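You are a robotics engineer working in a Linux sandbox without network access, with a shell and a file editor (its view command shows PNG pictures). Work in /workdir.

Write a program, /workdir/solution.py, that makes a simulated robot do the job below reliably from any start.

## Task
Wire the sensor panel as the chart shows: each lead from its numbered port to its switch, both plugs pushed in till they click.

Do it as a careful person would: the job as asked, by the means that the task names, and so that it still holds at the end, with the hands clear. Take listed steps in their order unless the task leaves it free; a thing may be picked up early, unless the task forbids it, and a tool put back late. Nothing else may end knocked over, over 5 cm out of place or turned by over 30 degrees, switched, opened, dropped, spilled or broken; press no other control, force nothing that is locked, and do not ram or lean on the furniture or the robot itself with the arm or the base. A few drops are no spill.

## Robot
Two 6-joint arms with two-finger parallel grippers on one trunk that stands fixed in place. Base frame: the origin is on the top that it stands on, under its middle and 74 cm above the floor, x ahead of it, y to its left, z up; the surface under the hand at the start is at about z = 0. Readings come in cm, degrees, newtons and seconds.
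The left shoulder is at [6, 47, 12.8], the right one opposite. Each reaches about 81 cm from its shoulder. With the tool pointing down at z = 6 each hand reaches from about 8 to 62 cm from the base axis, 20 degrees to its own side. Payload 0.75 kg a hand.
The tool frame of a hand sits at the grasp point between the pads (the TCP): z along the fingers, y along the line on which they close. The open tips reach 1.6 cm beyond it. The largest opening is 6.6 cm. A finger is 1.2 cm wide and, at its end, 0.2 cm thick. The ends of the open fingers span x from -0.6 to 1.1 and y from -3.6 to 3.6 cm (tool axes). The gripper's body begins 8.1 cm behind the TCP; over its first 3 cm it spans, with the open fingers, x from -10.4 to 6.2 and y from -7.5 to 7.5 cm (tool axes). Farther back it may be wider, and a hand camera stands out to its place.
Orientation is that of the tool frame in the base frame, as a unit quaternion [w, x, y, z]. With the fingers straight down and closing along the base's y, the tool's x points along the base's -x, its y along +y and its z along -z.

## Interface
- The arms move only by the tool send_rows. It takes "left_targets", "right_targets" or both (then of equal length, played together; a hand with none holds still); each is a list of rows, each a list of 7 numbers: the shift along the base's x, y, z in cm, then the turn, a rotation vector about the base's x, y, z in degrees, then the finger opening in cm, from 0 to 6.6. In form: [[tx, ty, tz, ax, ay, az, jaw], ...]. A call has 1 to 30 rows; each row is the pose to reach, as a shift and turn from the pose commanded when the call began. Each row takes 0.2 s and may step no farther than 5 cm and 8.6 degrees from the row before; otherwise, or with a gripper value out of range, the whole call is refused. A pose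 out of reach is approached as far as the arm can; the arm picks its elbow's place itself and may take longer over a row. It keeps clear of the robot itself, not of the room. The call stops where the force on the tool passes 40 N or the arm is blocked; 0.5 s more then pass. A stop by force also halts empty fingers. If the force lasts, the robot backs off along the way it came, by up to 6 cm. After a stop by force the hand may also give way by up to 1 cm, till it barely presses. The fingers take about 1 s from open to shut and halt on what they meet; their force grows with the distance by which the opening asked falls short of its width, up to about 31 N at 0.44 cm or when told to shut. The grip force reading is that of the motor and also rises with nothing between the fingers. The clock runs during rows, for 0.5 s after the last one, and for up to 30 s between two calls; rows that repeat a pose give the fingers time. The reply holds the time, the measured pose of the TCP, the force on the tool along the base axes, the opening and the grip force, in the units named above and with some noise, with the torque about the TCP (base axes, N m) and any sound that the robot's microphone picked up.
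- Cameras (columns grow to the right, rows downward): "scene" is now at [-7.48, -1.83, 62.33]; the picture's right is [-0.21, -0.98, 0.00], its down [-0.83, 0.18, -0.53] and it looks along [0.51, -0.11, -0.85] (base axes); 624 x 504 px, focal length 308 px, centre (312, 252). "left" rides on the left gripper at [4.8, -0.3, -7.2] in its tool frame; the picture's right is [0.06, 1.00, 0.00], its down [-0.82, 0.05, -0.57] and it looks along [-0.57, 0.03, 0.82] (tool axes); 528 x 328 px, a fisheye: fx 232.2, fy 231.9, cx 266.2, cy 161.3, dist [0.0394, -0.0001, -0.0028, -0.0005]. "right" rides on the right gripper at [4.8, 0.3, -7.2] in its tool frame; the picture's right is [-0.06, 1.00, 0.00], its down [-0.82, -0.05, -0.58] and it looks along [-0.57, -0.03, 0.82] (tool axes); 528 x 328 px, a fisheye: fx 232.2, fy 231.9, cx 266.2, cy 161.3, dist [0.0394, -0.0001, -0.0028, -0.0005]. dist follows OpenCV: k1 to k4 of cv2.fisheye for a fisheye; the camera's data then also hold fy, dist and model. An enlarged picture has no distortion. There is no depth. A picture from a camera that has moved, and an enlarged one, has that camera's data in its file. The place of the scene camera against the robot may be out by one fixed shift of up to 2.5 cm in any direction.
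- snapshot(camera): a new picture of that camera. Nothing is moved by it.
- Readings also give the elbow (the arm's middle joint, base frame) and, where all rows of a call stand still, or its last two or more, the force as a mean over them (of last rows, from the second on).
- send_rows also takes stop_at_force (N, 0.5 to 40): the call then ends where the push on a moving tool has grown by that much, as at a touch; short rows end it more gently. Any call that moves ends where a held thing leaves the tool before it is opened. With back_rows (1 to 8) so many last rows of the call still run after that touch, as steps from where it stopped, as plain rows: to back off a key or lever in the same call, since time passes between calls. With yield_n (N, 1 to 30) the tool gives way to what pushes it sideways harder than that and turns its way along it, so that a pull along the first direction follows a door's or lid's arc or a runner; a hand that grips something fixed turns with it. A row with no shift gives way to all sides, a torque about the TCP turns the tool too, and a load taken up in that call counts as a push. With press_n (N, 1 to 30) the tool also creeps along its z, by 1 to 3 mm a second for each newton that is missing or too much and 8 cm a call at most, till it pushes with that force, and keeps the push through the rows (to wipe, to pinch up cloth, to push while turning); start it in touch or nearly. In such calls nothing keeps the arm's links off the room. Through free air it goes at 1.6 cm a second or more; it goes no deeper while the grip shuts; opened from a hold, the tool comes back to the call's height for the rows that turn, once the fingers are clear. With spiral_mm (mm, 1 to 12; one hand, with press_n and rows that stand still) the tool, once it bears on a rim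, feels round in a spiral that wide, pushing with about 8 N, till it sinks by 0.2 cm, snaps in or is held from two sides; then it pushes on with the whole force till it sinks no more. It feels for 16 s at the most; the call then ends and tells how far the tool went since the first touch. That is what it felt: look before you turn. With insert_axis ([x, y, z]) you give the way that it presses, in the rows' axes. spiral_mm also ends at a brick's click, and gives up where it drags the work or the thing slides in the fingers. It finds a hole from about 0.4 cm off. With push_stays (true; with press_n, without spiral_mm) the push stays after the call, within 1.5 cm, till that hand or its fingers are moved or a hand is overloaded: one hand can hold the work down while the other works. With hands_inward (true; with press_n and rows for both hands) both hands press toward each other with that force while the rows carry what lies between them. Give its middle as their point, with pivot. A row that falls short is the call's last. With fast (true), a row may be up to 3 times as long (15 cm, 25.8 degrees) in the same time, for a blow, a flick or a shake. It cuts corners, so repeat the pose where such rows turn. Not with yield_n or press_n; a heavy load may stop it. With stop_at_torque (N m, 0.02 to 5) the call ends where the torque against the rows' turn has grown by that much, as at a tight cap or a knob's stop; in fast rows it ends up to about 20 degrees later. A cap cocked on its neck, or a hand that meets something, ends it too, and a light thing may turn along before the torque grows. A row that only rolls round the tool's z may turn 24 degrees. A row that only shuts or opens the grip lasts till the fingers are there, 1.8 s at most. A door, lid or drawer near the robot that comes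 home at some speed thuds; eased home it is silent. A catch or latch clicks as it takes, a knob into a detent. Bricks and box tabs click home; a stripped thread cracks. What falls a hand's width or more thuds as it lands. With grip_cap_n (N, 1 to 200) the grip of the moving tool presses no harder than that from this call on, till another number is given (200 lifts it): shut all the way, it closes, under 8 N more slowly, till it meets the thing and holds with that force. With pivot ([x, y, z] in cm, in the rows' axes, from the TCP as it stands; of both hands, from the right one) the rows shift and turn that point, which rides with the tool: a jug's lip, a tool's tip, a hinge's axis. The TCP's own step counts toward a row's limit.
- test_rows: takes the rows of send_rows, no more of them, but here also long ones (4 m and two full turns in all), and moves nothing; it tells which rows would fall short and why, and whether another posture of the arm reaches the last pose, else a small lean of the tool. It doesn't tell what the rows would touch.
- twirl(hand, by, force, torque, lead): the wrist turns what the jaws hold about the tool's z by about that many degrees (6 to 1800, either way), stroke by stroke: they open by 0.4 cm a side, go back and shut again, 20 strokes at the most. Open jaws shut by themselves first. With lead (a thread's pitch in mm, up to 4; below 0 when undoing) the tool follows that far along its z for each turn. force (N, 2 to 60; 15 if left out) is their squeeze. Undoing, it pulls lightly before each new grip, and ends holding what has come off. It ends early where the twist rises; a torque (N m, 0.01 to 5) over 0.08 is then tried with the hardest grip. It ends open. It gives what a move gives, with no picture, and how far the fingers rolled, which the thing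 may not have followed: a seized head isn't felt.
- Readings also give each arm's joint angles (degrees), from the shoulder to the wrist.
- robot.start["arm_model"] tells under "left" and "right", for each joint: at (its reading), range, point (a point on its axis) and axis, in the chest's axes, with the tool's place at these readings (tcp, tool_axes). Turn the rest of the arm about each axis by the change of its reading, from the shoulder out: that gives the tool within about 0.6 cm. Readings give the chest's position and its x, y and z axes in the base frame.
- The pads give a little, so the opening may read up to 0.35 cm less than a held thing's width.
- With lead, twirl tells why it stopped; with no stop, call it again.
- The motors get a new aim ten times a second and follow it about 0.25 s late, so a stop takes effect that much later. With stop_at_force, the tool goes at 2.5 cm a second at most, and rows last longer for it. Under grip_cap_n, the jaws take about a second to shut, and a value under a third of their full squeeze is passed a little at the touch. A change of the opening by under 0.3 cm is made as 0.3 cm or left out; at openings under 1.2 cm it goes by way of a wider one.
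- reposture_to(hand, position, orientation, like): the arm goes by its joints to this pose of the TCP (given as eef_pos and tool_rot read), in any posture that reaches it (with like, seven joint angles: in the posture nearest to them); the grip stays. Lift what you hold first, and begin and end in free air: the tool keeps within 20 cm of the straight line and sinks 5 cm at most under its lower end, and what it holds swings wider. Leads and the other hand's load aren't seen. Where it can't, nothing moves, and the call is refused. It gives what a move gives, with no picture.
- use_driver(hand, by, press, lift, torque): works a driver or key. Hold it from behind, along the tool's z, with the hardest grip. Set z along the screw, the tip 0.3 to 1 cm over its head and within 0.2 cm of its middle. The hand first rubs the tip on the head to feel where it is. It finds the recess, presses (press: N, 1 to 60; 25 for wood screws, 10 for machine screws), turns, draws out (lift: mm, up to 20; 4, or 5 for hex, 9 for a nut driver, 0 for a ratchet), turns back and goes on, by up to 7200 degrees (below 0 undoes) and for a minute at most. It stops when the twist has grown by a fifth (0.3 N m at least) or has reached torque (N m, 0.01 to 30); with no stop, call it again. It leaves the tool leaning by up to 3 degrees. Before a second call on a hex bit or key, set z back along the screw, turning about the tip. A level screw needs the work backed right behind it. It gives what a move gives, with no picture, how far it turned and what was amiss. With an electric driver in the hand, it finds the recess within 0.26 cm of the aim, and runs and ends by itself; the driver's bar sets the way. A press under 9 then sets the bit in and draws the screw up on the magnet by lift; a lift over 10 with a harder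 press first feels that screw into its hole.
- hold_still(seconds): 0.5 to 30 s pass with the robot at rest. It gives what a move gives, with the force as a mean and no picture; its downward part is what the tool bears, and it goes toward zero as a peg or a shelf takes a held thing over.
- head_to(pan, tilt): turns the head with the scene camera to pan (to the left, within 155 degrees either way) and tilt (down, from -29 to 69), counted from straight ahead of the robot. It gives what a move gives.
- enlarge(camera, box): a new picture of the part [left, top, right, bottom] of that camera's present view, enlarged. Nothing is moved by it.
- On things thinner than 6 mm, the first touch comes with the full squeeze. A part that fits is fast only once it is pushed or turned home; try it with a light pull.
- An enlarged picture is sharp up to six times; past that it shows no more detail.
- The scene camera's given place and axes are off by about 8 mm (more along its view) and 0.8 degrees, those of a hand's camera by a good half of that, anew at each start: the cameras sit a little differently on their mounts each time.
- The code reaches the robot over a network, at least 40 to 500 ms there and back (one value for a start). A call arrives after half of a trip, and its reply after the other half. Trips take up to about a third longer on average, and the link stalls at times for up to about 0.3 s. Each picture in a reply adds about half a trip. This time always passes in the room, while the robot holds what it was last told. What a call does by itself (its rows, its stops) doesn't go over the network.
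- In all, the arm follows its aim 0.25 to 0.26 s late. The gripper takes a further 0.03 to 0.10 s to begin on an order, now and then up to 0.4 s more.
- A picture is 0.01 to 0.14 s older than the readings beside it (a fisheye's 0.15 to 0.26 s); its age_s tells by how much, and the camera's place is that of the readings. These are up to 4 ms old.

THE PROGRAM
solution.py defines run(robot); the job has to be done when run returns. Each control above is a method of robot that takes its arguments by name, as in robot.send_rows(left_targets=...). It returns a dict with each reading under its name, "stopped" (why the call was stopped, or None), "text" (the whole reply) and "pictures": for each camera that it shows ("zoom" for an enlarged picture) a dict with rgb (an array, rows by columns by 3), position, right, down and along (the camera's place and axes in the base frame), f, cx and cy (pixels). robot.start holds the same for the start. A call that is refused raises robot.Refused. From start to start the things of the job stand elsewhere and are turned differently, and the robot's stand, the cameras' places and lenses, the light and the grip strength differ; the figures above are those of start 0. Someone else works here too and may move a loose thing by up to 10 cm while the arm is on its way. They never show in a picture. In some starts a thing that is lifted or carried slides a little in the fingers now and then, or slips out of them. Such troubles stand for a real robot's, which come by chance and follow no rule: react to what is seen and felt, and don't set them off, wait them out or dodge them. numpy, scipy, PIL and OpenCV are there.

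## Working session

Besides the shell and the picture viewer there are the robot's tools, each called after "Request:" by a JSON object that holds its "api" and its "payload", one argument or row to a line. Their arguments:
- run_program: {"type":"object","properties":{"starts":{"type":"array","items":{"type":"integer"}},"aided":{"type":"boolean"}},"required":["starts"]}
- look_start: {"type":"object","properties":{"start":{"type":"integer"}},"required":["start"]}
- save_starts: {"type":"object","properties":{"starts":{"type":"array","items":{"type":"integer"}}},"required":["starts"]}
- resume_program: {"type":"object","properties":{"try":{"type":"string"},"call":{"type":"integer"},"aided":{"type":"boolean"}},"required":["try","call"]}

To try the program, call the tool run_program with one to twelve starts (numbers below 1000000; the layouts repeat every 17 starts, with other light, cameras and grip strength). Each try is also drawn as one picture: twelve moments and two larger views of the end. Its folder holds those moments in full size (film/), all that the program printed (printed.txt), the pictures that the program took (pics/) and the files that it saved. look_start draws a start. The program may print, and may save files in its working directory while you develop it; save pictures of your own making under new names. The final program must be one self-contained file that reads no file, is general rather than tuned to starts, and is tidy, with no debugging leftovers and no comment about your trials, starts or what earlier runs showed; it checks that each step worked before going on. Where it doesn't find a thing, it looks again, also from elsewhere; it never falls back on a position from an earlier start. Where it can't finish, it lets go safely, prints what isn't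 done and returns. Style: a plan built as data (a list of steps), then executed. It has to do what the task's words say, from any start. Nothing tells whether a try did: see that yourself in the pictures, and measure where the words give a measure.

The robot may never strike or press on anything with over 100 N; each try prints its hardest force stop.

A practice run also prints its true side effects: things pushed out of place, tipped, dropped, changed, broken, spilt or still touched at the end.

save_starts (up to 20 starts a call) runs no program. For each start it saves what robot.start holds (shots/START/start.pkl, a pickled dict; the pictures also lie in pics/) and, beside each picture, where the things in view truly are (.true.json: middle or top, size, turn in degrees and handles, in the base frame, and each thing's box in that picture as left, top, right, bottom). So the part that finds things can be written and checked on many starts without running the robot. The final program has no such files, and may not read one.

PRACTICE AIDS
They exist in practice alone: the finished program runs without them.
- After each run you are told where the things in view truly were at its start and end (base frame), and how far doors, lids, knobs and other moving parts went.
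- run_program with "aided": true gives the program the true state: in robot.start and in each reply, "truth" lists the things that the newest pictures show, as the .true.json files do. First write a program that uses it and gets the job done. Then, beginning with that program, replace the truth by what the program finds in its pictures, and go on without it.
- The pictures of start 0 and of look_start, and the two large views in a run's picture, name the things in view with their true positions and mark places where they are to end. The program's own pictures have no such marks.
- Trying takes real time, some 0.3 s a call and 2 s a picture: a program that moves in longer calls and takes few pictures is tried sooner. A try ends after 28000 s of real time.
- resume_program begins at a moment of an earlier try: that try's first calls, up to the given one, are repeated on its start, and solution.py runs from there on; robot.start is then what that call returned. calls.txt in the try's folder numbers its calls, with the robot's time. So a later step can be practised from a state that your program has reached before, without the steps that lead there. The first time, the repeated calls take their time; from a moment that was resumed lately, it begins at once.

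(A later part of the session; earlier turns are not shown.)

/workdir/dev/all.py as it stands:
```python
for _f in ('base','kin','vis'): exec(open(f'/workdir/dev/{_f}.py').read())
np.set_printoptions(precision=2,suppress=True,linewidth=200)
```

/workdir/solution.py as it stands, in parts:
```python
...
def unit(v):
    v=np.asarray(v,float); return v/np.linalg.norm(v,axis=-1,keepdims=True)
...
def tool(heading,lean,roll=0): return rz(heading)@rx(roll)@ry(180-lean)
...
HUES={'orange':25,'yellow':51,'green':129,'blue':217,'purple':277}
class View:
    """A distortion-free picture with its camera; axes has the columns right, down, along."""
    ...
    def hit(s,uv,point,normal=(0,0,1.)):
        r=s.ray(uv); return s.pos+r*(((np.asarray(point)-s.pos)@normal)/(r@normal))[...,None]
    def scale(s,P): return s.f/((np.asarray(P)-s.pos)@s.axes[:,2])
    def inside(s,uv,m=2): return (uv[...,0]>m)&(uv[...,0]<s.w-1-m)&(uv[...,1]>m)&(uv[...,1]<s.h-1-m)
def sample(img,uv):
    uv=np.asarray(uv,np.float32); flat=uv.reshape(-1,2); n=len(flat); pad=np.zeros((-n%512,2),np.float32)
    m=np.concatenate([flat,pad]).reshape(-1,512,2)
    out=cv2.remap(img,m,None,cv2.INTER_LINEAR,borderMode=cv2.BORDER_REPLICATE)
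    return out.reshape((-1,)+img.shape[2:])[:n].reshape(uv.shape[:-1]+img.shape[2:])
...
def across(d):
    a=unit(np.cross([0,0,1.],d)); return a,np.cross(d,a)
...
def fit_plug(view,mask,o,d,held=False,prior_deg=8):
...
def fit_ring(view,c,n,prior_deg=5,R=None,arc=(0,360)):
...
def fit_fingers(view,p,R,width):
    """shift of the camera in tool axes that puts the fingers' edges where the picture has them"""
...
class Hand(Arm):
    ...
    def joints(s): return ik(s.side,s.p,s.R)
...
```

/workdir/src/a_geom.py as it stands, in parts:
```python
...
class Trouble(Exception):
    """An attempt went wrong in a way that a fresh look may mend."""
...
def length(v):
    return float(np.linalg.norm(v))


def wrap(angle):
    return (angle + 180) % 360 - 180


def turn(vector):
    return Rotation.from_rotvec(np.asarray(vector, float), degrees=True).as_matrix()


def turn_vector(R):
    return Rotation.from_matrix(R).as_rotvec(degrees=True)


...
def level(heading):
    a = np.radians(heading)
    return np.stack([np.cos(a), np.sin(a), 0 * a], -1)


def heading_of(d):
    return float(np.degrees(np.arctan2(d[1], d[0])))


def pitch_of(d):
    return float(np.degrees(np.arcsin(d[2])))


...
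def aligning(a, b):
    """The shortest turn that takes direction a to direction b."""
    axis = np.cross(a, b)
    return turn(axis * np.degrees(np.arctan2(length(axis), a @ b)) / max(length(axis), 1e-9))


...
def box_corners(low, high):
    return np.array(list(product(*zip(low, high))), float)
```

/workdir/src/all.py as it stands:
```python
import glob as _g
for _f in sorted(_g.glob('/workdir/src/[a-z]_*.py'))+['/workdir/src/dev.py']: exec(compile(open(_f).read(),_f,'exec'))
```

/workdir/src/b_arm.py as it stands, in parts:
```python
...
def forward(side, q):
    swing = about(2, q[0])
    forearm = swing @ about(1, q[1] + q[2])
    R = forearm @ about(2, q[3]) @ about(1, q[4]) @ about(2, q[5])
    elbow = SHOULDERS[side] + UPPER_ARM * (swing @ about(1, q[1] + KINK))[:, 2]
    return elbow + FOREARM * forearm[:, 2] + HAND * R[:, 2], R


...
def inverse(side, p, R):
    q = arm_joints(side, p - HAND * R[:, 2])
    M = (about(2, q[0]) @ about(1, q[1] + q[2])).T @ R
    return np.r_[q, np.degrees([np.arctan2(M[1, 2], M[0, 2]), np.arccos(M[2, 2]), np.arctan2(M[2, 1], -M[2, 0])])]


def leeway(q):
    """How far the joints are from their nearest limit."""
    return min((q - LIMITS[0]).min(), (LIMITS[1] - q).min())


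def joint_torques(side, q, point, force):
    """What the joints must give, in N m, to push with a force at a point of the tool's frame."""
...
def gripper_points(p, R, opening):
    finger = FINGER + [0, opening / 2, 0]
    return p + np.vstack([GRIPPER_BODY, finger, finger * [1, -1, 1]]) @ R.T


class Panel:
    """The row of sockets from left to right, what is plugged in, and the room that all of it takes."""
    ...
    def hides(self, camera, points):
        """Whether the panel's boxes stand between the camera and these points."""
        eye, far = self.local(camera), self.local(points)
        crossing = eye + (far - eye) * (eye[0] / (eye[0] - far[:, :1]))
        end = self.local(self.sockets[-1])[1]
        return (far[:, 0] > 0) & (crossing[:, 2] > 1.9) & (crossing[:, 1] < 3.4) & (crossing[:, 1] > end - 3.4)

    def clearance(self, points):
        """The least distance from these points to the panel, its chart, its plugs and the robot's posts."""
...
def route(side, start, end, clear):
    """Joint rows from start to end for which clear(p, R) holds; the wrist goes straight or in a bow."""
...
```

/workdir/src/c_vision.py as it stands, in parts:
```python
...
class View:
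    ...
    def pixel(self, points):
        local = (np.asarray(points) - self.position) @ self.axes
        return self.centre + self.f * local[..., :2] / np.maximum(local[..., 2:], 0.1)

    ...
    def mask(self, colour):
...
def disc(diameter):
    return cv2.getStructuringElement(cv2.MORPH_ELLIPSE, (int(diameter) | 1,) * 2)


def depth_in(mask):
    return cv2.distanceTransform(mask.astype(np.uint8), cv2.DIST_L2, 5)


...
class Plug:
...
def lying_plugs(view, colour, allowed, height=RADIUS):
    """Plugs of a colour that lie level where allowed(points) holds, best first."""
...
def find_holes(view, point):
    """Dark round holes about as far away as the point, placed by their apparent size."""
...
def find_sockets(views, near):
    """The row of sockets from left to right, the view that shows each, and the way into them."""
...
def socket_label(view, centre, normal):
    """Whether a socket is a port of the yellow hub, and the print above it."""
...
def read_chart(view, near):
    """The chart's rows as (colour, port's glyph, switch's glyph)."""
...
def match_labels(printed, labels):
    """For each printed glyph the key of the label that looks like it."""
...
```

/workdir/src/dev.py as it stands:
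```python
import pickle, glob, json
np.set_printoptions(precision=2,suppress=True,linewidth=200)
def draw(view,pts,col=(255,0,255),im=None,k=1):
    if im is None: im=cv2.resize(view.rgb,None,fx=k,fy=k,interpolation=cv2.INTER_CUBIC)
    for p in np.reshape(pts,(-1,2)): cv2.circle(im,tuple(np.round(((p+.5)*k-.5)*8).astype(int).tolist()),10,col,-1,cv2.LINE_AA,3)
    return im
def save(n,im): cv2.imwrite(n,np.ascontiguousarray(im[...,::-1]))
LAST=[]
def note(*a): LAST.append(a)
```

```bash
cd /workdir && cat > src/d_hand.py <<'EOF'
# ---------------------------------------------------------------- one hand

WIDE = 6.6
BAND = np.array([0.5, 1.8, 1.1, 0.5, 0.6, 0.5])  # How far each joint's aim can move before friction lets it follow.
STIFFNESS = np.array([1.1, 2.5, 4.1, 0.45, 1.25, 0.18])  # N m for each degree that a joint lags.


class Hand:
    """An arm with soft joints: each rests at its aim, less its sag and the slack of its friction."""

    def __init__(self, robot, side):
        self.robot, self.side = robot, side
        self.read(robot.start)
        self.aim, self.jaw = self.joints, min(self.width, WIDE)
        self.sag, self.slack, self.way = np.zeros(6), np.zeros(6), np.ones(6)
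        self.lens = robot.start["pictures"][side]
        view = View(self.lens)
        self.mount, self.camera_axes = (view.position - self.p) @ self.R, self.R.T @ view.axes
        self.camera_shift = np.zeros(3)
        self.panel_shift = np.zeros(3)

    def read(self, reply):
        self.p = np.array(reply[f"{self.side}_eef_pos"], float)
        self.R = Rotation.from_quat(np.roll(reply[f"{self.side}_tool_rot"], -1)).as_matrix()
        self.width = reply[f"{self.side}_gripper_width"]
        self.joints = inverse(self.side, self.p, self.R)
        self.clicked = any(line.startswith("heard") and ("snap" in line or "click" in line) for line in reply["text"].splitlines())

    def play(self, aims, jaw=None):
        """Send joint aims as rows; a stop is raised as Trouble."""
        self.jaw = self.jaw if jaw is None else jaw
        rows = [self.aim]
        for q in aims:
            (a, Ra), (b, Rb) = forward(self.side, rows[-1]), forward(self.side, q)
            parts = int(max(length(b - a) / 4.2, length(turn_vector(Rb @ Ra.T)) / 7.5)) + 1
            rows += list(np.linspace(rows[-1], q, parts + 1)[1:])
        for first in range(1, len(rows), 30):
            origin, turned = forward(self.side, self.aim)
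            targets = []
            for q in rows[first:first + 30]:
                p, R = forward(self.side, q)
                targets.append(np.r_[p - origin, turn_vector(R @ turned.T), self.jaw].tolist())
                self.slack, self.aim = np.clip(self.slack + q - self.aim, -BAND / 2, BAND / 2), q
            reply = self.robot.send_rows(**{f"{self.side}_targets": targets})
            self.read(reply)
            if reply["stopped"]:
                self.aim, self.slack = self.joints, np.zeros(6)
                raise Trouble(f"the {self.side} hand stopped: {reply['stopped']}")

    def set_jaw(self, jaw):
        self.play([self.aim], jaw)

    def learn_sag(self, share=1.0):
        self.sag = self.sag + share * (self.aim - self.slack - self.joints - self.sag)

    def follow(self, path, jaw=None):
        """Go along joint rows through free air."""
        self.play([q + self.sag for q in path + path[-1:]], jaw)
        self.learn_sag()

    def glide(self, p, R, step=1.5, jaw=None):
        """Go straight to a pose."""
        count = int(length(p - self.p) / step) + 1
        spin = turn_vector(R @ self.R.T)
        path = [inverse(self.side, self.p + t * (p - self.p), turn(t * spin) @ self.R) for t in np.arange(1, count + 1) / count]
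        if max(np.abs(np.diff([self.joints] + path, axis=0)).max(0)) > 60:
            raise Trouble("the wrist would have to turn over")
        going = path[-1] - self.joints
        slack = np.where(np.abs(going) > 0.15, np.sign(going) * BAND / 2, self.slack)
        self.play([q + self.sag + slack for q in path + path[-1:]], jaw)

    def prepare(self, p, R, direction):
        """Have each joint settle from the side on which it will go on along this direction."""
        self.way = np.where(inverse(self.side, p + 0.3 * direction, R) > inverse(self.side, p, R), 1, -1)

    def place(self, p, R, jaw=None, share=0.5):
        """Come to rest exactly at a pose in free air, each joint from its prepared side."""
        goal = inverse(self.side, p, R)
        aim = goal + self.sag + self.way * BAND / 2
        behind = aim - self.way * (BAND + 0.4) * ((goal - self.joints) * self.way < 0.3 + BAND / 2 - self.way * self.slack)
        count = int(np.abs(behind - self.aim).max() / 2.5) + 1
        self.play([*np.linspace(self.aim, behind, count + 1)[1:], *(behind + t * (aim - behind) for t in (0, 0.45, 0.8, 1, 1))], jaw)
        self.learn_sag(share)
        note("   place", self.p - p, turn_vector(self.R @ R.T), "sag", self.sag)

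    def relax(self):
        """Take the push out of the arm."""
        self.play(list(np.linspace(self.aim, self.joints + self.sag, 5)[1:]))

    def look(self, points, margin=12):
        """An enlarged picture from the hand's camera that takes in these points."""
        local = ((np.reshape(points, (-1, 3)) - self.p) @ self.R - self.mount - self.camera_shift) @ self.camera_axes
        angle = np.arccos(unit(local)[:, 2])
        radius = angle * np.polyval([*self.lens["dist"][::-1], 1], angle ** 2)
        uv = unit(local[:, :2]) * radius[:, None] * self.lens["f"] + [self.lens["cx"], self.lens["cy"]]
        size = np.array(self.lens["rgb"].shape[1::-1])
        half = np.clip(np.ptp(uv, axis=0).max() / 2 + margin, 45, size.min() / 2 - 4)
        middle = np.clip((uv.min(0) + uv.max(0)) / 2, half, size - half)
        reply = self.robot.enlarge(camera=self.side, box=[int(b) for b in np.r_[middle - half, middle + half]])
        return View(reply["pictures"]["zoom"], self.R @ self.camera_shift)

    def calibrate(self):
        """Find where the camera really sits by the open fingers in its picture."""
        view = self.look(self.p + box_corners([-0.6, -3.3, -0.4], [0.8, 3.3, 1.6]) @ self.R.T, 25)
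        shift, share = fit_fingers(view, self.p, self.R, self.width)
        note("calibrate", self.side, shift, share)
        if share < 0.5:
            return False
        self.camera_shift = self.camera_shift + shift
        return True

    def in_hand(self, plug):
        return Plug((plug.origin - self.p) @ self.R, plug.axis @ self.R, plug.score)

    def in_room(self, held):
        return Plug(self.p + self.R @ held.origin, self.R @ held.axis, held.score)
EOF
cat > src/e_grasp.py <<'EOF'
# ---------------------------------------------------------------- choosing poses

LEAN, TRAVEL_HEIGHT, LEAD_SPAN = 28, 14.0, 44.0


@dataclass
class Grasp:
    """A way to take a plug: the tool is turned from the plug's heading by skew, leans along it and rolls about it."""
    hand: Hand
    skew: float
    lean: float
    roll: float
    cost: float = 0.0

    def opening(self, play=1.3):
        skew = np.radians(abs(self.skew))
        return 2 * RADIUS / np.cos(skew) + 1.3 * np.tan(skew) + play

    def pose(self, plug, along=GRIP):
        """The pose at which the pads close on the plug with the fingertips just clear of the top."""
        R = tool(heading_of(plug.axis) + self.skew, self.lean + np.clip(pitch_of(plug.axis), -6, 6), self.roll)
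        lowest = (box_corners([-0.52, -0.85, 1.6], [0.5, 0.85, 1.6]) @ R[2]).min()
        return plug.at(along) - R @ [0.3, 0, (lowest + RADIUS - 0.08) / R[2, 2]], R


def awkwardness(skew, lean, roll):
    return (skew / 16) ** 2 + ((lean - LEAN) / 10) ** 2 + (roll / 9) ** 2


WAYS = sorted(product((0, -10, 10, -20, 20, -32, 32, -45, 45), (LEAN, 22, 35, 42), (0, -8, 8, -15, 15)), key=lambda way: awkwardness(*way))


def lifted(panel, p, height):
    """A place at this height over p, drawn back if the panel is close."""
    return np.r_[p[:2], height] - np.clip(9 - panel.gap(p), 0, 3) * panel.normal


def pose_cost(panel, side, p, R, opening, shift=0.0):
    """What speaks against working at this pose; infinite where the arm can't get there or the gripper has no room."""
    q = inverse(side, p, R)
    if leeway(q) < 1:
        return np.inf
    above = inverse(side, lifted(panel, p - shift, TRAVEL_HEIGHT) + shift, R)
    room = panel.clearance(gripper_points(p - shift, R, opening))
    if leeway(above) < -3 or abs(above[5] - q[5]) > 90 or room < 0.8:
        return np.inf
    return 3 * max(2.2 - room, 0) ** 2 + (max(8 - leeway(q), 0) / 5) ** 2


def best_grasp(panel, hand, plug, shift=0.0, dearest=np.inf):
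    """The least awkward grasp of a lying plug by this hand, or None."""
    best = None
    for way in WAYS:
        if awkwardness(*way) >= dearest:
            break
        grasp = Grasp(hand, *way)
        grasp.cost = awkwardness(*way) + pose_cost(panel, hand.side, *grasp.pose(plug), grasp.opening(), shift)
        if grasp.cost < dearest:
            best, dearest = grasp, grasp.cost
    return best


def pose_for(held, target, roll=0.0):
    """The tool's pose that brings a held plug to the target."""
    R = tool(heading_of(target.axis), LEAN)
    R = turn(roll * target.axis) @ aligning(R @ held.axis, target.axis) @ R
    return target.origin - R @ held.origin, R


def usual_hold(grasp, along=GRIP):
    """How a plug lies in the hand once the pads have closed on it and squared it."""
    plug = Plug(np.zeros(3), level(0))
    p, R = Grasp(grasp.hand, 0, grasp.lean, grasp.roll).pose(plug, along)
    return Plug(-p @ R, plug.axis @ R)


def best_entry(panel, hand, socket, held=None):
    """Cost and roll of the best way for this hand to push a plug into a socket."""
    held = held or usual_hold(Grasp(hand, 0, LEAN, 0))
    seated = Plug(panel.sockets[socket] - COLLAR * panel.normal, panel.normal)
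    ways = []
    for roll in (0, -8, 8, -16, 16, -24, 24):
        p, R = pose_for(held, seated, roll)
        room = panel.clearance(gripper_points(p, R, 2.0))
        reach = min(leeway(inverse(hand.side, p + step, R)) for step in (0 * UP, (TRAVEL_HEIGHT - p[2]) * UP - 7 * panel.normal))
        cost = (roll / 10) ** 2 + (max(10 - reach, 0) / 4) ** 2 + 3 * max(1 - room, 0) ** 2
        ways.append((cost if reach > 1 and room > 0.3 else np.inf, roll))
    return min(ways)


def crowding(litter, plug):
    """What speaks against taking or laying a plug here, for the other leads that lie close."""
    points = plug.at(np.array([-3.0, -2, -1, 0, 1]))[:, :2]
    distance = np.linalg.norm(points[:, None] - litter, axis=-1).min(1, initial=9)
    return float(np.sum([0.4, 1, 1, 1, 0.4] * np.clip(2.4 - distance, 0, None) ** 2) / 2)


def best_hold(view, colour, plug, grasp):
    """The place along the plug and the opening at which the fingers keep best clear of other leads."""
    others = np.any([view.mask(other) for other in HUES if other != colour], 0)
    forward_, left = level(heading_of(plug.axis) + grasp.skew), level(heading_of(plug.axis) + grasp.skew + 90)
    ways = []
    for along, play in product((GRIP, GRIP + 0.5, GRIP - 0.5), (1.3, 0.7)):
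        reach = grasp.opening(play) / 2 + 0.4
        a, b = np.meshgrid(np.linspace(-1, 0.7, 10), np.r_[np.arange(0.75, reach, 0.1), -np.arange(0.75, reach, 0.1)])
        points = plug.at(along) + a[..., None] * forward_ + b[..., None] * left - 0.3 * UP
        covered = sample(others.astype(np.float32), view.pixel(points)).sum() * 0.019
        ways.append((covered + 0.08 * abs(along - GRIP) + 0.06 * (play < 1), along, grasp.opening(play)))
    note("   hold", np.array(min(ways)))
    return min(ways)[1:]
EOF
cat > src/f_job.py <<'EOF'
# ---------------------------------------------------------------- the job

class Job:
    """What is known of the bench, and the actions that the plan is made of."""

    def __init__(self, robot):
        self.robot = robot
        self.hands = [Hand(robot, side) for side in SHOULDERS]
        self.scene = self.panel = None
        self.scene_shift = np.zeros(3)
        self.wiring, self.loose, self.litter = {}, {}, {}
        self.carried = None

    # ------------------------------------------------------------ moving about

    def travel(self, hand, p, R, jaw=None):
        def clear(p, R):
            return p[2] > 8 and (self.panel is None or self.panel.clearance(gripper_points(p, R, WIDE)) > room)

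        room = 0.0
        if self.panel:
            room = min(2, *(self.panel.clearance(gripper_points(*pose, WIDE)) - 0.3 for pose in ((hand.p, hand.R), (p, R))))
        hand.follow(route(hand.side, hand.joints, inverse(hand.side, p, R), clear), jaw)

    def rise(self, hand):
        if hand.p[2] < TRAVEL_HEIGHT - 2:
            hand.glide(lifted(self.panel, hand.p, TRAVEL_HEIGHT), hand.R, 2)

    def park(self):
        """Both hands open and out at the sides, where they hide nothing."""
        for hand in sorted(self.hands, key=lambda hand: hand.p[2]):
            home = np.array([30, np.sign(SHOULDERS[hand.side][1]) * 49, 27])
            if length(hand.p - home) > 4 or hand.width < WIDE - 0.5:
                self.rise(hand)
                self.travel(hand, home, tool(0, 0), WIDE)

    def let_go(self):
        """After trouble: set down what is in the hand and get clear."""
        for hand in self.hands:
            if hand.jaw < 1 and hand.width > 0.3:
                hand.relax()
                if hand.p[2] > 3:
                    hand.glide(hand.p - np.clip(12 - self.panel.gap(hand.p), 0, None) * self.panel.normal, hand.R)
                    hand.glide(np.r_[hand.p[:2], 2.6], hand.R)
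            if hand.jaw < 1:
                hand.set_jaw(2.6)
        self.park()

    # ------------------------------------------------------------ looking

    def zoom(self, low, high):
        """An enlarged picture from the head of a box in the room."""
        uv = self.scene.pixel(box_corners(low, high) - self.scene_shift)
        box = np.clip([uv.min(0), uv.max(0)], 0, self.scene.size).ravel()
        return View(self.robot.enlarge(camera="scene", box=[int(b) for b in box])["pictures"]["zoom"], self.scene_shift)

    def turn_head(self, attempt):
        pan, tilt = [(0, 56), (0, 49), (12, 58), (-12, 58), (0, 63)][attempt % 5]
        self.robot.head_to(pan=pan, tilt=tilt)
        self.scene = View(self.robot.snapshot(camera="scene")["pictures"]["scene"])

    def calibrate(self, attempt):
        self.park()
        for hand in self.hands:
            for lean in (0, -15, 15):
                if lean:
                    self.travel(hand, hand.p, tool(0, lean))
                if hand.calibrate():
                    break
        return True

    def read_panel(self, attempt):
        """Find the sockets, and read from the chart which two belong to each lead."""
        self.turn_head(attempt)
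        yellow = cv2.morphologyEx(self.scene.mask("yellow").astype(np.uint8), cv2.MORPH_OPEN, np.ones((3, 3)))
        count, _, sizes, centres = cv2.connectedComponentsWithStats(yellow)
        if count < 2:
            raise Trouble("the panel's hub isn't in view")
        hub = self.scene.hit(centres[1 + np.argmax(sizes[1:, cv2.CC_STAT_AREA])], 7 * UP)
        found, normal = find_sockets([self.zoom(hub + [-8, a, -4], hub + [6, b, 5]) for a, b in ((-4, 30), (-36, 2))], hub)
        labels = [socket_label(view, centre, normal) for centre, view in found]
        rows = read_chart(self.zoom(hub + [10, -30, -7], hub + [22, 30, 29]), hub + [18, 0, 12])
        colours, ports, switches = zip(*rows)
        ports = match_labels(ports, {k: form for k, (port, form) in enumerate(labels) if port})
        switches = match_labels(switches, {k: form for k, (port, form) in enumerate(labels) if not port})
        self.wiring = {colour: sorted(pair) for colour, *pair in zip(colours, ports, switches)}
        self.panel = Panel(np.array([centre for centre, _ in found]), normal)
        note("wiring", self.wiring, self.panel.sockets[0], heading_of(normal))
        return True

    def measure_panel(self, attempt):
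        """Correct the head camera's place by what the hands' cameras see of the panel."""
        sockets, normal = self.panel.sockets, self.panel.normal
        for hand in self.hands:
            socket = int(np.argmin(np.abs(sockets[:, 1] - 0.2 * SHOULDERS[hand.side][1])))
            R = tool(heading_of(normal), LEAN)
            self.travel(hand, lifted(self.panel, sockets[socket] - 11 * normal, TRAVEL_HEIGHT), R)
            hand.glide(hand.p - 4 * UP, R)
            self.locate(hand, socket, 2.5)
            self.park()
        shift = np.mean([hand.panel_shift for hand in self.hands], 0) * [1, 1, 0]
        self.scene_shift, self.panel.sockets = self.scene_shift + shift, sockets + shift
        for hand in self.hands:
            hand.panel_shift = hand.panel_shift - shift
        note("scene shift", self.scene_shift)
        return True

    def locate(self, hand, socket, spread):
        """A socket's centre as this hand sees it, told from the others by the pattern of the free ones."""
        panel = self.panel
        expected = panel.sockets + hand.panel_shift
        view = hand.look(expected[socket] + box_corners([0, -8 - spread, -2], [0, 8 + spread, 2]))
        rings = [fit_ring(view, hole, panel.normal, 3) for hole in find_holes(view, expected[socket])]
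        seen = np.reshape([centre for centre, _, share in rings if share > 0.55], (-1, 3))
        free = expected[[k for k in range(len(expected)) if k not in panel.plugged]]
        ways = []
        for shift in (seen[:, None] - free).reshape(-1, 3):
            misses = np.abs((seen[:, None] - free - shift) @ panel.left).min(1)
            nearest = np.argmin(np.linalg.norm(seen - shift - expected[socket], axis=1) + 99 * (misses > 0.8))
            shift = seen[nearest] - free[np.argmin(np.abs((seen[nearest] - free - shift) @ panel.left))]
            ways.append((3 * np.sum(misses > 0.8) + (length(shift) / spread) ** 2 / 2, length(shift), shift.tolist()))
        note("  locate", hand.side, socket, len(seen), len(rings), sorted({(round(w[0], 1), *np.round(w[2], 1).tolist()) for w in ways})[:2])
        if not ways or min(ways)[1] > 2.5 * spread:
            raise Trouble("the socket isn't where it was expected")
        hand.panel_shift = hand.panel_shift + min(ways)[2]
        return panel.sockets[socket] + hand.panel_shift

    def survey(self, attempt=0):
        """Find all loose plugs and where the leads lie, and see that the plugged ones are still in."""
        self.park()
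        if attempt >= 2:
            self.turn_head(attempt)
        panel = self.panel
        front = panel.sockets[:, 0].max()
        views = [self.zoom([2, a, 0], [front + 4, b, 6]) for a, b in ((-5, 54), (-54, 5))]
        bodies = {k: panel.sockets[k] - np.outer(np.linspace(1.6, 3.6, 8), panel.normal) for k in panel.plugged}
        for k, body in bodies.items():
            shares = [sample(cv2.dilate(view.mask(panel.plugged[k]).astype(np.float32), disc(0.5 * view.scale(body[0]))), view.pixel(body)).mean()
                      for view in views if view.inside(view.pixel(body)).all()]
            if shares and max(shares) < 0.35:
                print(f"The {panel.plugged.pop(k)} plug has come out of its socket.")
        for colour in self.wiring:
            found, points = [], []
            for view in views:
                taken = np.reshape([view.hit(view.pixel(bodies[k][4]), RADIUS * UP) for k in panel.plugged], (-1, 3))

                def on_top(p):
                    return (panel.gap(p) > -9) & ~panel.hides(view.position, p)

                found += lying_plugs(view, colour, lambda p: on_top(p) & (np.linalg.norm(p[:, None] - taken, axis=-1).min(1, initial=9) > 1.7))
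                p = view.hit(np.argwhere(depth_in(view.mask(colour)) > 1)[:, ::-1], 0.4 * UP)
                points.append(p[on_top(p), :2])
            self.litter[colour] = np.unique(np.round(np.vstack(points) / 0.4), axis=0) * 0.4
            ends = []
            for plug in sorted(found, key=lambda plug: -plug.score):
                if plug.score > 0.7 and all(length(plug.at(GRIP) - end.at(GRIP)) > 2 for end in ends):
                    ends.append(plug)
            missing = sum(k not in panel.plugged for k in self.wiring[colour])
            self.loose[colour] = sorted(ends[:missing], key=lambda plug: -plug.origin[1])
        note("survey", {c[0]: [(*np.round(p.at(GRIP)[:2]).astype(int).tolist(), round(heading_of(p.axis)), round(p.score, 2)) for p in e] for c, e in self.loose.items() if e})
        return True

    def other_leads(self, colour):
        return np.vstack([points for other, points in self.litter.items() if other != colour])

    def look_at_held(self, hand, colour, held, also=()):
        """The held plug's pose in the hand, and the view that shows it."""
        if hand.width < 1:
            raise Trouble(f"the {colour} plug has slipped out")
        guess = hand.in_room(held)
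        view = hand.look([guess.at(-3.6), guess.at(TIP + 0.3), *also])
        held = hand.in_hand(fit_plug(view, colour, guess, held=True))
        note("   held", held.origin, held.axis, round(held.score, 2), "w", hand.width)
        return held, view

    # ------------------------------------------------------------ handling

    def pick(self, colour, plug, grasp):
        """Take a lying plug and lift it; gives its pose in the hand."""
        hand, panel = grasp.hand, self.panel
        note("pick", colour, hand.side, grasp.skew, grasp.lean, grasp.roll, round(grasp.cost, 1), "gap", round(panel.gap(plug.at(GRIP)), 1))
        p, R = grasp.pose(plug)
        self.travel(hand, lifted(panel, p, TRAVEL_HEIGHT), R, WIDE)
        hand.glide(lifted(panel, p, 8.0), R)
        hand.learn_sag()
        view = hand.look(plug.at(GRIP) + box_corners([-4.5, -4.5, 0], [4.5, 4.5, 0]))
        found = lying_plugs(view, colour, lambda points: np.linalg.norm(points - plug.at(GRIP), axis=1) < 4.5)
        if not found or found[0].score < 0.5:
            raise Trouble(f"the {colour} plug isn't where it was")
        seen = fit_plug(view, colour, found[0])
        shift = (seen.at(GRIP) - plug.at(GRIP)) * [1, 1, 0]
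        note("   seen", seen.origin, round(heading_of(seen.axis)), round(pitch_of(seen.axis)), round(found[0].score, 2), round(seen.score, 2), "shift", shift)
        if length(shift) > 3 or seen.axis @ plug.axis < 0.9:
            raise Trouble(f"the {colour} plug has moved")
        p, R = grasp.pose(seen)
        if leeway(inverse(hand.side, p, R)) < 0:
            grasp = best_grasp(panel, hand, seen, shift)
            if grasp is None:
                raise Trouble(f"the {colour} plug is out of reach")
            p, R = grasp.pose(seen)
        over = unit(UP - R[2, 1] * R[:, 1])
        hand.prepare(p, R, -over)
        hand.place(p + 2.6 * over, R, 4.0, share=1)
        view = hand.look([seen.at(s) + side * across(seen.axis)[0] for s in (-4.5, 2.5) for side in (-2, 2)])
        seen = fit_plug(view, colour, seen)
        note("   seen", seen.origin, round(heading_of(seen.axis)), round(pitch_of(seen.axis)), round(seen.score, 2))
        if seen.score < 0.3:
            raise Trouble(f"the {colour} plug isn't where it was")
        along, opening = best_hold(view, colour, seen, grasp)
        p, R = grasp.pose(seen, along)
        hand.place(p + 1.5 * over, R, opening)
        hand.glide(p, R, 0.5)
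        note("   down", hand.p - p, "z", hand.p[2])
        hand.set_jaw(0)
        note("   shut", hand.width, hand.p - p)
        if hand.width < 1:
            raise Trouble(f"the fingers missed the {colour} plug")
        if panel.gap(hand.p) < 6:
            hand.glide(lifted(panel, hand.p, hand.p[2] + 0.6), hand.R, 1)
        self.rise(hand)
        hand.learn_sag()
        return self.look_at_held(hand, colour, usual_hold(grasp, along))[0]

    def lay_down(self, hand, colour, held, near, far_end, taker=None):
        """Lay the held plug on a free spot near a given pose, where the taker can grasp it squarely."""
        panel, litter = self.panel, self.other_leads(colour)
        spots = []
        for gap, y, heading in product(range(11, 28, 2), range(-39, 40, 3), range(-135, 136, 15)):
            middle = np.array([panel.sockets[:, 0].mean() - gap, y, RADIUS])
            span = (middle - far_end) * [1, 1, 0]
            if length(span) < LEAD_SPAN + 3 and middle[0] > 11:
                bend = abs(wrap(heading - heading_of(span)))
                cost = length(middle - near.at(GRIP)) / 8 + (wrap(heading - heading_of(near.axis)) / 60) ** 2 + (bend / 70) ** 2
                spots.append((cost, Plug(middle - GRIP * level(heading), level(heading))))
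        best, dearest = None, np.inf
        for cost, spot in sorted(spots, key=lambda spot: spot[0]):
            if cost >= dearest:
                break
            p, R = pose_for(held, spot)
            cost += crowding(litter, spot)
            if cost < dearest:
                cost += pose_cost(panel, hand.side, p, R, 3.0)
            for skew in (0, -15, 15) if taker else ():
                if cost < dearest:
                    cost += pose_cost(panel, taker.side, *Grasp(taker, skew, LEAN, 0).pose(spot), 3.0)
            if cost < dearest:
                best, dearest = (p, R), cost
        if best is None:
            raise Trouble(f"no place to lay the {colour} plug")
        p, R = best
        note("lay", p, round(heading_of(R @ held.axis)), round(dearest, 1))
        self.travel(hand, lifted(panel, p, TRAVEL_HEIGHT), R)
        hand.glide(p + 2 * UP, R)
        hand.learn_sag()
        hand.glide(p + 0.3 * UP, R, 0.6)
        hand.set_jaw(2.8)
        self.rise(hand)

    def drag(self, colour, plug, stuck):
        """Draw a lead's far end out from the panel by pulling on the end that can be taken."""
        grasp = self.easiest_grasp(plug)
        if grasp is None:
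            raise Trouble(f"neither end of the {colour} lead can be taken")
        hand, panel = grasp.hand, self.panel
        held = self.pick(colour, plug, grasp)
        twist = np.clip(hand.joints[5], -110, 110)
        poses = []
        for x, y, (height, span) in product(range(13, 32, 2), range(-44, 45, 2), ((22, 41), (28, 36))):
            p = np.array([x, y, height], float)
            R = tool(heading_of(p - SHOULDERS[hand.side]) - twist, LEAN)
            away = (p - stuck) * [1, 1, 0]
            if away[1] * (plug.origin - stuck)[1] > 0 and leeway(inverse(hand.side, p, R)) > 2:
                poses.append((length(away) - span, -unit(away) @ panel.normal, p, R))
        poses = [pose for pose in poses if panel.clearance(gripper_points(*pose[2:], 2)) > 3]
        slack = max(poses, key=lambda pose: pose[1] - 0.1 * max(pose[0], 0))
        taut = max(poses, key=lambda pose: min(pose[0] * pose[1], 8) - 0.25 * abs(pose[0]))
        note("drag", stuck, slack[:3], taut[:3])
        for _, _, p, R in (slack, taut):
            self.travel(hand, p, R)
        far_end = stuck + max(taut[0], 0) * unit((hand.p - stuck) * [1, 1, 0])
        held = self.look_at_held(hand, colour, held)[0]
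        self.lay_down(hand, colour, held, Plug(np.r_[hand.p[:2], RADIUS], unit((hand.p - far_end) * [1, 1, 0])), far_end)

    def line_up(self, hand, colour, held, centre, roll):
        """Bring the pin close before the hole; gives the pose at which it would touch."""
        normal = self.panel.normal
        p, R = pose_for(held, Plug(centre - (TIP + 2.5) * normal, normal), roll)
        hand.prepare(p, R, normal)
        hand.place(p, R, share=1)
        for step, gap in enumerate((1.0, 0.45, 0.3, 0.3, 0.3, 0.3)):
            held, view = self.look_at_held(hand, colour, held, [centre + 2 * UP])
            if step < 2:
                holes = view.hit(view.pixel(find_holes(view, centre)), centre, normal)
                centre = min([*holes, centre + 1e-3], key=lambda hole: length(hole - centre) or 1.2) if len(holes) else centre
                centre, normal, share = fit_ring(view, centre, normal, 5)
                R = pose_for(held, Plug(centre, normal), roll)[1]
            else:
                centre, _, share = fit_ring(view, centre, normal, 0.1, (0, 181))
            if held.score < 0.35 or share < 0.45:
                raise Trouble("the pin or the socket can't be seen well")
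            miss = centre - hand.in_room(held).at(TIP)
            aside = miss - (miss @ normal) * normal
            note("   ring", centre, round(heading_of(normal), 1), round(pitch_of(normal), 1), round(share, 2), "miss", round(miss @ normal, 2), aside)
            if step >= 2 and (length(aside) < 0.03 + 0.02 * step or step == 5):
                return held, centre, hand.p + aside + (miss @ normal) * self.panel.normal, R
            hand.place(centre - gap * normal - R @ held.at(TIP), R)

    def push_home(self, hand, held, touch, R):
        """Push straight in with a growing force; tells whether the plug clicked home."""
        normal = self.panel.normal
        hand.glide(touch, R, 0.15)
        offset, steer = hand.sag + hand.way * BAND / 2, np.zeros(6)
        for force in range(2, 25, 2):
            depth = (hand.p - touch) @ normal
            if force > 8 and depth < 0.15:
                break
            line = inverse(hand.side, touch + depth * normal, R)
            steer -= 0.3 * (hand.joints - line)
            load = joint_torques(hand.side, line, held.at(GRIP), force * normal) / STIFFNESS
            aim = inverse(hand.side, touch + (depth + 0.2) * normal, R) + offset + load + steer
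            try:
                hand.play([(hand.aim + aim) / 2, aim, aim])
            except Trouble as trouble:
                note("   ", trouble)
                break
            note("   push", force, hand.p - touch, turn_vector(hand.R @ R.T), hand.clicked)
            if hand.clicked:
                break
        clicked = hand.clicked
        hand.relax()
        return clicked

    def insert(self, hand, colour, held, socket, roll):
        panel = self.panel
        note("insert", colour, socket, hand.side, roll)
        p, R = pose_for(held, Plug(panel.sockets[socket] + hand.panel_shift - (TIP + 5) * panel.normal, panel.normal), roll)
        self.travel(hand, lifted(panel, p, TRAVEL_HEIGHT), R)
        hand.glide(p + 2.5 * UP, R)
        hand.learn_sag()
        centre = self.locate(hand, socket, 1.0)
        for _ in range(3):
            held, centre, touch, R = self.line_up(hand, colour, held, centre, roll)
            if self.push_home(hand, held, touch, R):
                panel.plugged[socket] = colour
                hand.set_jaw(2.1)
                hand.glide(hand.p - 3 * hand.R[:, 2], hand.R, 1)
                self.rise(hand)
                return
            self.look_at_held(hand, colour, held, [centre + 2 * UP])
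            hand.glide(touch - 2 * panel.normal, R, 0.5)
        raise Trouble(f"the {colour} plug didn't click in")

    # ------------------------------------------------------------ steps

    def easiest_grasp(self, plug):
        grasps = [best_grasp(self.panel, hand, plug) for hand in self.hands]
        return min(filter(None, grasps), key=lambda grasp: grasp.cost, default=None)

    def far_end(self, colour, plug):
        """Where the lead's other end is: in its socket, lying, or hidden where the lead is last seen."""
        known = [self.panel.sockets[k] - 4 * self.panel.normal for k in self.wiring[colour] if k in self.panel.plugged]
        known += [end.at(GRIP) for end in self.loose[colour] if end is not plug]
        return known[0] if known else np.r_[max(self.litter[colour], key=lambda p: length(p - plug.origin[:2])), RADIUS]

    def best_hand(self, socket):
        return min(self.hands, key=lambda hand: best_entry(self.panel, hand, socket))

    def move_end(self, colour, plug, socket):
        """Put one end of a lead where it can be taken squarely for its socket."""
        grasp = self.easiest_grasp(plug)
        others = [end for end in self.loose[colour] if end is not plug]
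        if grasp and (grasp.cost < 9 or not others):
            held = self.pick(colour, plug, grasp)
            self.lay_down(grasp.hand, colour, held, plug, self.far_end(colour, plug), self.best_hand(socket))
        elif others:
            self.drag(colour, others[0], plug.at(GRIP))
        else:
            raise Trouble(f"the {colour} plug can't be taken where it lies")

    def cramped(self, plug):
        """Whether a plug lies so close to the panel that the gripper can't take it squarely."""
        p, R = Grasp(None, 0, LEAN, 0).pose(plug)
        return self.panel.gap(p) < 12 and self.panel.clearance(gripper_points(p, R, 3)) < 0.3

    def draw_out(self, attempt, colour):
        """Get both ends of a lead away from the panel's face."""
        self.survey(attempt // 2)
        ends = self.loose[colour]
        if not ends:
            raise Trouble(f"no {colour} plug is in view")
        if len(ends) == 1:
            self.drag(colour, ends[0], self.far_end(colour, ends[0]))
            return False
        cramped = [(plug, socket) for plug, socket in zip(ends, self.wiring[colour]) if self.cramped(plug)]
        if cramped:
            self.move_end(colour, *min(cramped, key=lambda end: self.panel.gap(end[0].at(GRIP))))
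        return not cramped

    def plug_in(self, attempt, colour, socket):
        """Bring one end of a lead into its socket."""
        self.survey(attempt // 2)
        if socket in self.panel.plugged:
            return True
        ends = self.loose[colour]
        if not ends:
            raise Trouble(f"no {colour} plug is in view")
        plug = ends[0 if socket == self.wiring[colour][0] else -1]
        ways = []
        for hand in self.hands:
            grasp = best_grasp(self.panel, hand, plug)
            if grasp:
                ways.append((grasp.cost + best_entry(self.panel, hand, socket)[0], grasp))
        cost, grasp = min(ways, key=lambda way: way[0], default=(np.inf, None))
        if cost > best_entry(self.panel, self.best_hand(socket), socket)[0] + 6 + attempt:
            self.move_end(colour, plug, socket)
            return False
        held = self.pick(colour, plug, grasp)
        cost, roll = best_entry(self.panel, grasp.hand, socket, held)
        if held.score < 0.45 or grasp.hand.width > 1.5 or cost == np.inf:
            self.lay_down(grasp.hand, colour, usual_hold(grasp), plug, self.far_end(colour, plug), self.best_hand(socket))
            return False
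        self.insert(grasp.hand, colour, held, socket, roll)
        return True

    def open_sockets(self):
        return [(colour, socket) for colour, pair in self.wiring.items() for socket in pair if socket not in self.panel.plugged]


# ---------------------------------------------------------------- the plan

FIRST_STEPS = [(Job.calibrate,), (Job.read_panel,), (Job.measure_panel,), (Job.survey,)]


def wiring_steps(job):
    """Draw out the leads that lie at the panel, then plug in lead by lead, the nearest first, and check."""
    def distance(colour):
        return np.mean([job.panel.gap(end.origin) for end in job.loose[colour]] or 0)

    def pull(colour, socket):
        ends = job.loose[colour]
        other = ends[-1 if socket == job.wiring[colour][0] else 0] if ends else None
        return length(job.panel.sockets[socket] - other.origin) if other else 0

    todo = sorted(job.open_sockets(), key=lambda item: (distance(item[0]), item[0], pull(*item)))
    untouched = [colour for colour in sorted(job.wiring, key=distance, reverse=True) if colour not in job.panel.plugged.values()]
    return ([(Job.draw_out, colour) for colour in untouched if len(job.loose[colour]) < 2 or any(map(job.cramped, job.loose[colour]))]
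            + [(Job.plug_in, *item) for item in todo] + [(Job.survey,)])


def execute(job, plan, attempts=6):
    """Do each step till it reports that it is done; gives the steps that never did."""
    failed = []
    for step in plan:
        action, *arguments = step
        for attempt in range(attempts):
            note("==", action.__name__, *arguments, attempt)
            try:
                if action(job, attempt, *arguments):
                    break
            except (Trouble, job.robot.Refused) as trouble:
                print(f"{action.__name__}: {trouble}")
                note("!!", trouble)
                recover(job)
        else:
            failed.append(step)
    return failed


def recover(job):
    for _ in range(3):
        try:
            return job.let_go()
        except (Trouble, job.robot.Refused) as trouble:
            print(f"let_go: {trouble}")
            note("!!", trouble)


def run(robot):
    job = Job(robot)
    for step in FIRST_STEPS:
        if execute(job, [step]):
            print(f"Nothing is wired: {step[0].__name__} failed.")
            return
    for _ in range(3):
        if job.open_sockets():
            execute(job, wiring_steps(job))
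    recover(job)
    for colour, socket in job.open_sockets():
        print(f"Not done: the {colour} lead isn't in socket {socket + 1} from the left.")
    if not job.open_sockets():
        print("All leads are plugged in as the chart shows.")
EOF
cat > src/hooks.py <<'EOF'

# dev hooks
np.set_printoptions(precision=2, suppress=True, linewidth=250)
STATE = dict(n=0, t=0, truth=None)
def note(*a):
    with open('log.txt', 'a') as f: print(f"[{STATE['n']}]", *[round(float(x), 2) if isinstance(x, (float, np.floating)) else x for x in a], file=f)
class Spy:
    def __init__(s, robot): s.r = robot; s.start = robot.start; s.Refused = robot.Refused
    def __getattr__(s, k):
        f = getattr(s.r, k)
        def call(**kw):
            r = f(**kw); STATE['n'] += 1; STATE['t'] = r.get('t'); STATE['truth'] = r.get('truth') or STATE['truth']
            ex = [l for l in r['text'].split('\n') if not l.startswith(('left', 'right', 't:', 'chest', 'head', 'stops so far'))]
            if k == 'send_rows' and ex: note('   **', ex)
            return r
        return call
_run = run
def run(robot):
    import traceback
    try: _run(Spy(robot))
    except Exception: note(traceback.format_exc()); raise
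    finally: note('end t', STATE['t'])
EOF
cat > build.py <<'EOF'
import glob,sys,re,py_compile,ast
src='\n\n'.join(open(f).read().rstrip('\n')+'\n' for f in sorted(glob.glob('/workdir/src/[a-z]_*.py')))
if 'final' in sys.argv:
    src=''.join(l for l in src.splitlines(True) if not l.lstrip().startswith('note('))
    src=src.replace('except Trouble as trouble:\n                break','except Trouble:\n                break')
else:
    for f in sys.argv[1:]: src+='\n'+open(f).read()
    src+=open('/workdir/src/hooks.py').read()
open('/workdir/solution.py','w').write(src); py_compile.compile('/workdir/solution.py',doraise=True)
EOF
python3 build.py; cat > dev/t_plan.py <<'EOF'
exec(open('/workdir/src/all.py').read())
import time,types
Ls=pickle.load(open('data/layouts.pkl','rb')); H=[types.SimpleNamespace(side=s) for s in SHOULDERS]
for i in range(17):
    P=Panel(Ls[i]['P'],Ls[i]['n']); t0=time.time()
    s=f'{i} ins '+' '.join('/'.join(f'{h.side[0]}{best_entry(P,h,k)[1]}' for h in H if best_entry(P,h,k)[0]<np.inf) or 'NONE' for k in range(10))+' | '
    for c,ends in Ls[i]['plugs'].items():
        for o,d in ends:
            pl=Plug(o,d); g=min(filter(None,[best_grasp(P,h,pl) for h in H]),key=lambda g:g.cost,default=None)
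            if g is None: s+=f' {c[0]}{P.gap(pl.at(GRIP)):.1f}:X'
            elif g.cost>1.5: s+=f' {c[0]}{P.gap(pl.at(GRIP)):.1f}:{g.hand.side[0]}{g.skew},{g.lean},{g.roll}={g.cost:.0f}'
    print(s)
print(time.time()-t0)
EOF
python3 dev/t_plan.py
```

```text
0 ins l0 l0/r16 l0/r0 l0/r0 l-8/r0 r0 r0 r0 r0 r0 |  o7.4:r20,28,8=2 y30.6:r20,22,-8=3 g4.0:l-20,35,-15=6 g5.6:r20,28,15=4
1 ins l0 l0 l0 l0/r24 l0/r16 l0/r0 l-8/r0 r0 r0 r0 |  o4.1:l-32,35,-15=10 o1.5:X g4.5:l-20,28,-15=5 g6.3:l10,28,15=3 p6.4:l-20,28,-15=4 p0.6:X
2 ins l0/r24 l0/r8 l0/r0 l-8/r0 l-16/r0 r0 r0 r0 r0 r0 |  y28.5:r20,28,-8=3 g6.6:r-10,28,-15=3 g4.6:r20,35,15=6
3 ins l0 l0 l0/r24 l0/r16 l0/r0 l0/r0 l-8/r0 r0 r0 r0 |  o1.9:l45,35,0=12 g1.6:X p2.2:r20,42,8=10
4 ins l0 l0 l0/r24 l0/r16 l0/r8 l-8/r0 l-16/r0 r0 r0 r0 |  o4.4:l-32,35,-15=7 o3.4:r32,35,15=10 g1.2:X g7.4:r10,28,8=2
5 ins l0 l0 l0 l0/r24 l0/r16 l0/r0 l-8/r0 l-24/r0 r0 r0 |  g5.4:r20,28,15=5 p4.2:l-20,28,-15=4
6 ins l0 l0 l0 l0 l0/r24 l0/r8 l0/r0 l-8/r0 r0 r0 |  o6.6:l-20,28,-8=2 g5.8:l-20,28,-15=4 g3.7:r32,35,15=8
7 ins l0 l0/r16 l0/r0 l0/r0 l-8/r0 l-24/r0 r0 r0 r0 r0 |  g5.2:l-20,28,-15=5 g3.9:r32,35,15=7 p2.0:X p3.0:r32,35,15=11
8 ins l0/r24 l0/r8 l0/r0 l0/r0 l-8/r0 r0 r0 r0 r0 r0 |  g3.4:l-32,35,-15=8 g7.3:r20,28,8=2 p5.0:l-20,28,-15=4 p4.5:r32,35,15=8
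9 ins l0 l0 l0/r16 l0/r0 l0/r0 l0/r0 l-8/r0 r0 r0 r0 |  y24.1:l-10,22,8=2 g6.7:l10,35,8=2 p3.1:r32,35,15=9
10 ins l0 l0 l0/r24 l0/r16 l0/r8 l-8/r0 l-16/r0 r0 r0 r0 |  g0.9:X g5.7:r20,28,15=5
11 ins l0 l0/r24 l0/r8 l0/r0 l-8/r0 l-24/r0 r0 r0 r0 r0 |  g6.7:l-20,35,-8=3 g7.5:r10,28,8=2 p5.0:r20,28,15=4
12 ins l0 l0 l0/r24 l0/r16 l0/r8 l-8/r0 l-16/r0 r0 r0 r0 |  o5.0:l-20,28,-8=3 o2.4:X g1.6:X g6.2:r20,28,15=4
13 ins l0 l0 l0/r16 l0/r8 l0/r0 l-16/r0 l-24/r0 r0 r0 r0 |  o4.3:l-10,22,-8=2 o4.3:l32,35,15=7 g6.3:l-20,35,-8=3 g1.6:X
14 ins l0 l0 l0/r8 l0/r0 l0/r0 l-8/r0 l-16/r0 r0 r0 r0 |  g6.7:r-10,28,-15=3 g2.5:r32,35,15=13 p4.6:l-32,28,-15=7 p5.5:r20,28,15=5
15 ins l0 l0 l0/r16 l0/r8 l0/r0 l-16/r0 l-24/r0 r0 r0 r0 |  o6.9:r10,28,8=2 g-1.5:X g2.5:X b3.2:l-20,35,-15=5 p3.4:l-32,35,-15=8 p7.5:r10,28,8=2
16 ins l0 l0 l0 l0/r24 l0/r16 l0/r0 l-8/r0 r0 r0 r0 |  o3.6:l-32,35,-15=9 o4.5:l32,28,15=7 g7.4:r10,28,8=2
0.3337290287017822
```

Request:
{"api": "run_program", "payload": {
  "starts": [0],
  "aided": true
}}

```text
start 0: the program ran to its end; ended at 1169 s after 694 calls; force stops 0; side effects: none; picture: runs/017_start0/film.png
truly, at the start (base frame, cm): orange lead middle [31.7, 1.1, 0.4]; orange plug middle [31.0, 25.5, 0.7], turned 3.0 degrees; orange plug middle [31.8, -23.3, 0.7], turned 173.0 degrees; green lead middle [33.5, -15.9, 0.4]; green plug middle [35.5, 8.3, 0.7], turned 167.0 degrees; green plug middle [33.7, -40.3, 0.7], turned 1.0 degrees; yellow lead middle [11.3, -6.5, 0.3]; yellow plug middle [14.0, 17.8, 0.7], turned -3.0 degrees; yellow plug middle [8.3, -30.9, 0.7], turned 170.0 degrees; purple lead middle [25.6, -20.5, 0.3]; purple plug middle [27.1, 3.9, 0.7], turned 0.0 degrees; purple plug middle [23.8, -45.0, 0.7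], turned 173.0 degrees; blue lead middle [19.4, -1.1, 0.3]; blue plug middle [20.3, 23.4, 0.7], turned 175.0 degrees; blue plug middle [18.8, -25.6, 0.7], turned 2.0 degrees; wiring chart middle [57.8, -16.1, 17.3], turned -93.0 degrees
truly, at the end (base frame, cm): orange lead middle [20.2, -2.2, 2.1]; orange plug middle [20.1, 12.9, 0.8], turned -37.0 degrees; orange plug middle [37.8, -1.5, 5.0], turned -89.0 degrees; green lead middle [20.5, -15.2, 2.1]; green plug middle [37.8, -4.9, 5.0], turned 90.0 degrees; green plug middle [24.0, -32.0, 0.9], turned 57.0 degrees; yellow lead middle [11.1, -6.5, 0.3]; yellow plug middle [13.9, 17.8, 0.7], turned 71.0 degrees; yellow plug middle [8.0, -30.8, 0.7], turned 105.0 degrees; purple lead middle [19.9, -20.6, 1.2]; purple plug middle [27.8, -19.5, 1.2], turned 158.0 degrees; purple plug middle [20.5, -41.4, 0.7], turned -169.0 degrees; blue lead middle [17.9, -1.9, 0.5]; blue plug middle [18.0, 22.6, 0.7], turned -3.0 degrees; blue plug middle [17.9, -26.5, 0.7], turned -178.0 degrees; wiring chart middle [57.8, -16.1, 17.3], turned -93.0 degrees
he arm
plug_in: no free way for the arm
let_go: no free way for the arm
let_go: no free way for the arm
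let_go: no free way for the arm
plug_in: no free way for the arm
let_go: no free way for the arm
let_go: no free way for the arm
let_go: no free way for the arm
plug_in: no free way for the arm
let_go: no free way for the arm
let_go: no free way for the arm
let_go: no free way for the arm
plug_in: no free way for the arm
let_go: no free way for the arm
let_go: no free way for the arm
let_go: no free way for the arm
plug_in: no free way for the arm
let_go: no free way for the arm
let_go: no free way for the arm
let_go: no free way for the arm
plug_in: no free way for the arm
let_go: no free way for the arm
let_go: no free way for the arm
let_go: no free way for the arm
plug_in: no free way for the arm
let_go: no free way for the arm
let_go: no free way for the arm
let_go: no free way for the arm
plug_in: no free way for the arm
let_go: no free way for the arm
let_go: no free way for the arm
let_go: no free way for the arm
plug_in: no free way for the arm
let_go: no free way for the arm
let_go: no free way for the arm
let_go: no free way for the arm
survey: no free way for the arm
let_go: no free way for the arm
let_go: no free way for the arm
let_go: no free way for the arm
survey: no free way for the arm
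let_go: no free way for the arm
let_go: no free way for the arm
let_go: no free way for the arm
survey: no free way for the arm
let_go: no free way for the arm
let_go: no free way for the arm
let_go: no free way for the arm
survey: no free way for the arm
let_go: no free way for the arm
let_go: no free way for the arm
let_go: no free way for the arm
survey: no free way for the arm
let_go: no free way for the arm
let_go: no free way for the arm
let_go: no free way for the arm
survey: no free way for the arm
let_go: no free way for the arm
let_go: no free way for the arm
let_go: no free way for the arm
let_go: no free way for the arm
let_go: no free way for the arm
let_go: no free way for the arm
Not done: the orange lead isn't in socket 2 from the left.
Not done: the yellow lead isn't in socket 1 from the left.
Not done: the yellow lead isn't in socket 5 from the left.
Not done: the green lead isn't in socket 8 from the left.
Not done: the blue lead isn't in socket 7 from the left.
Not done: the blue lead isn't in socket 9 from the left.
Not done: the purple lead isn't in socket 6 from the left.
Not done: the purple lead isn't in socket 10 from the left.
```

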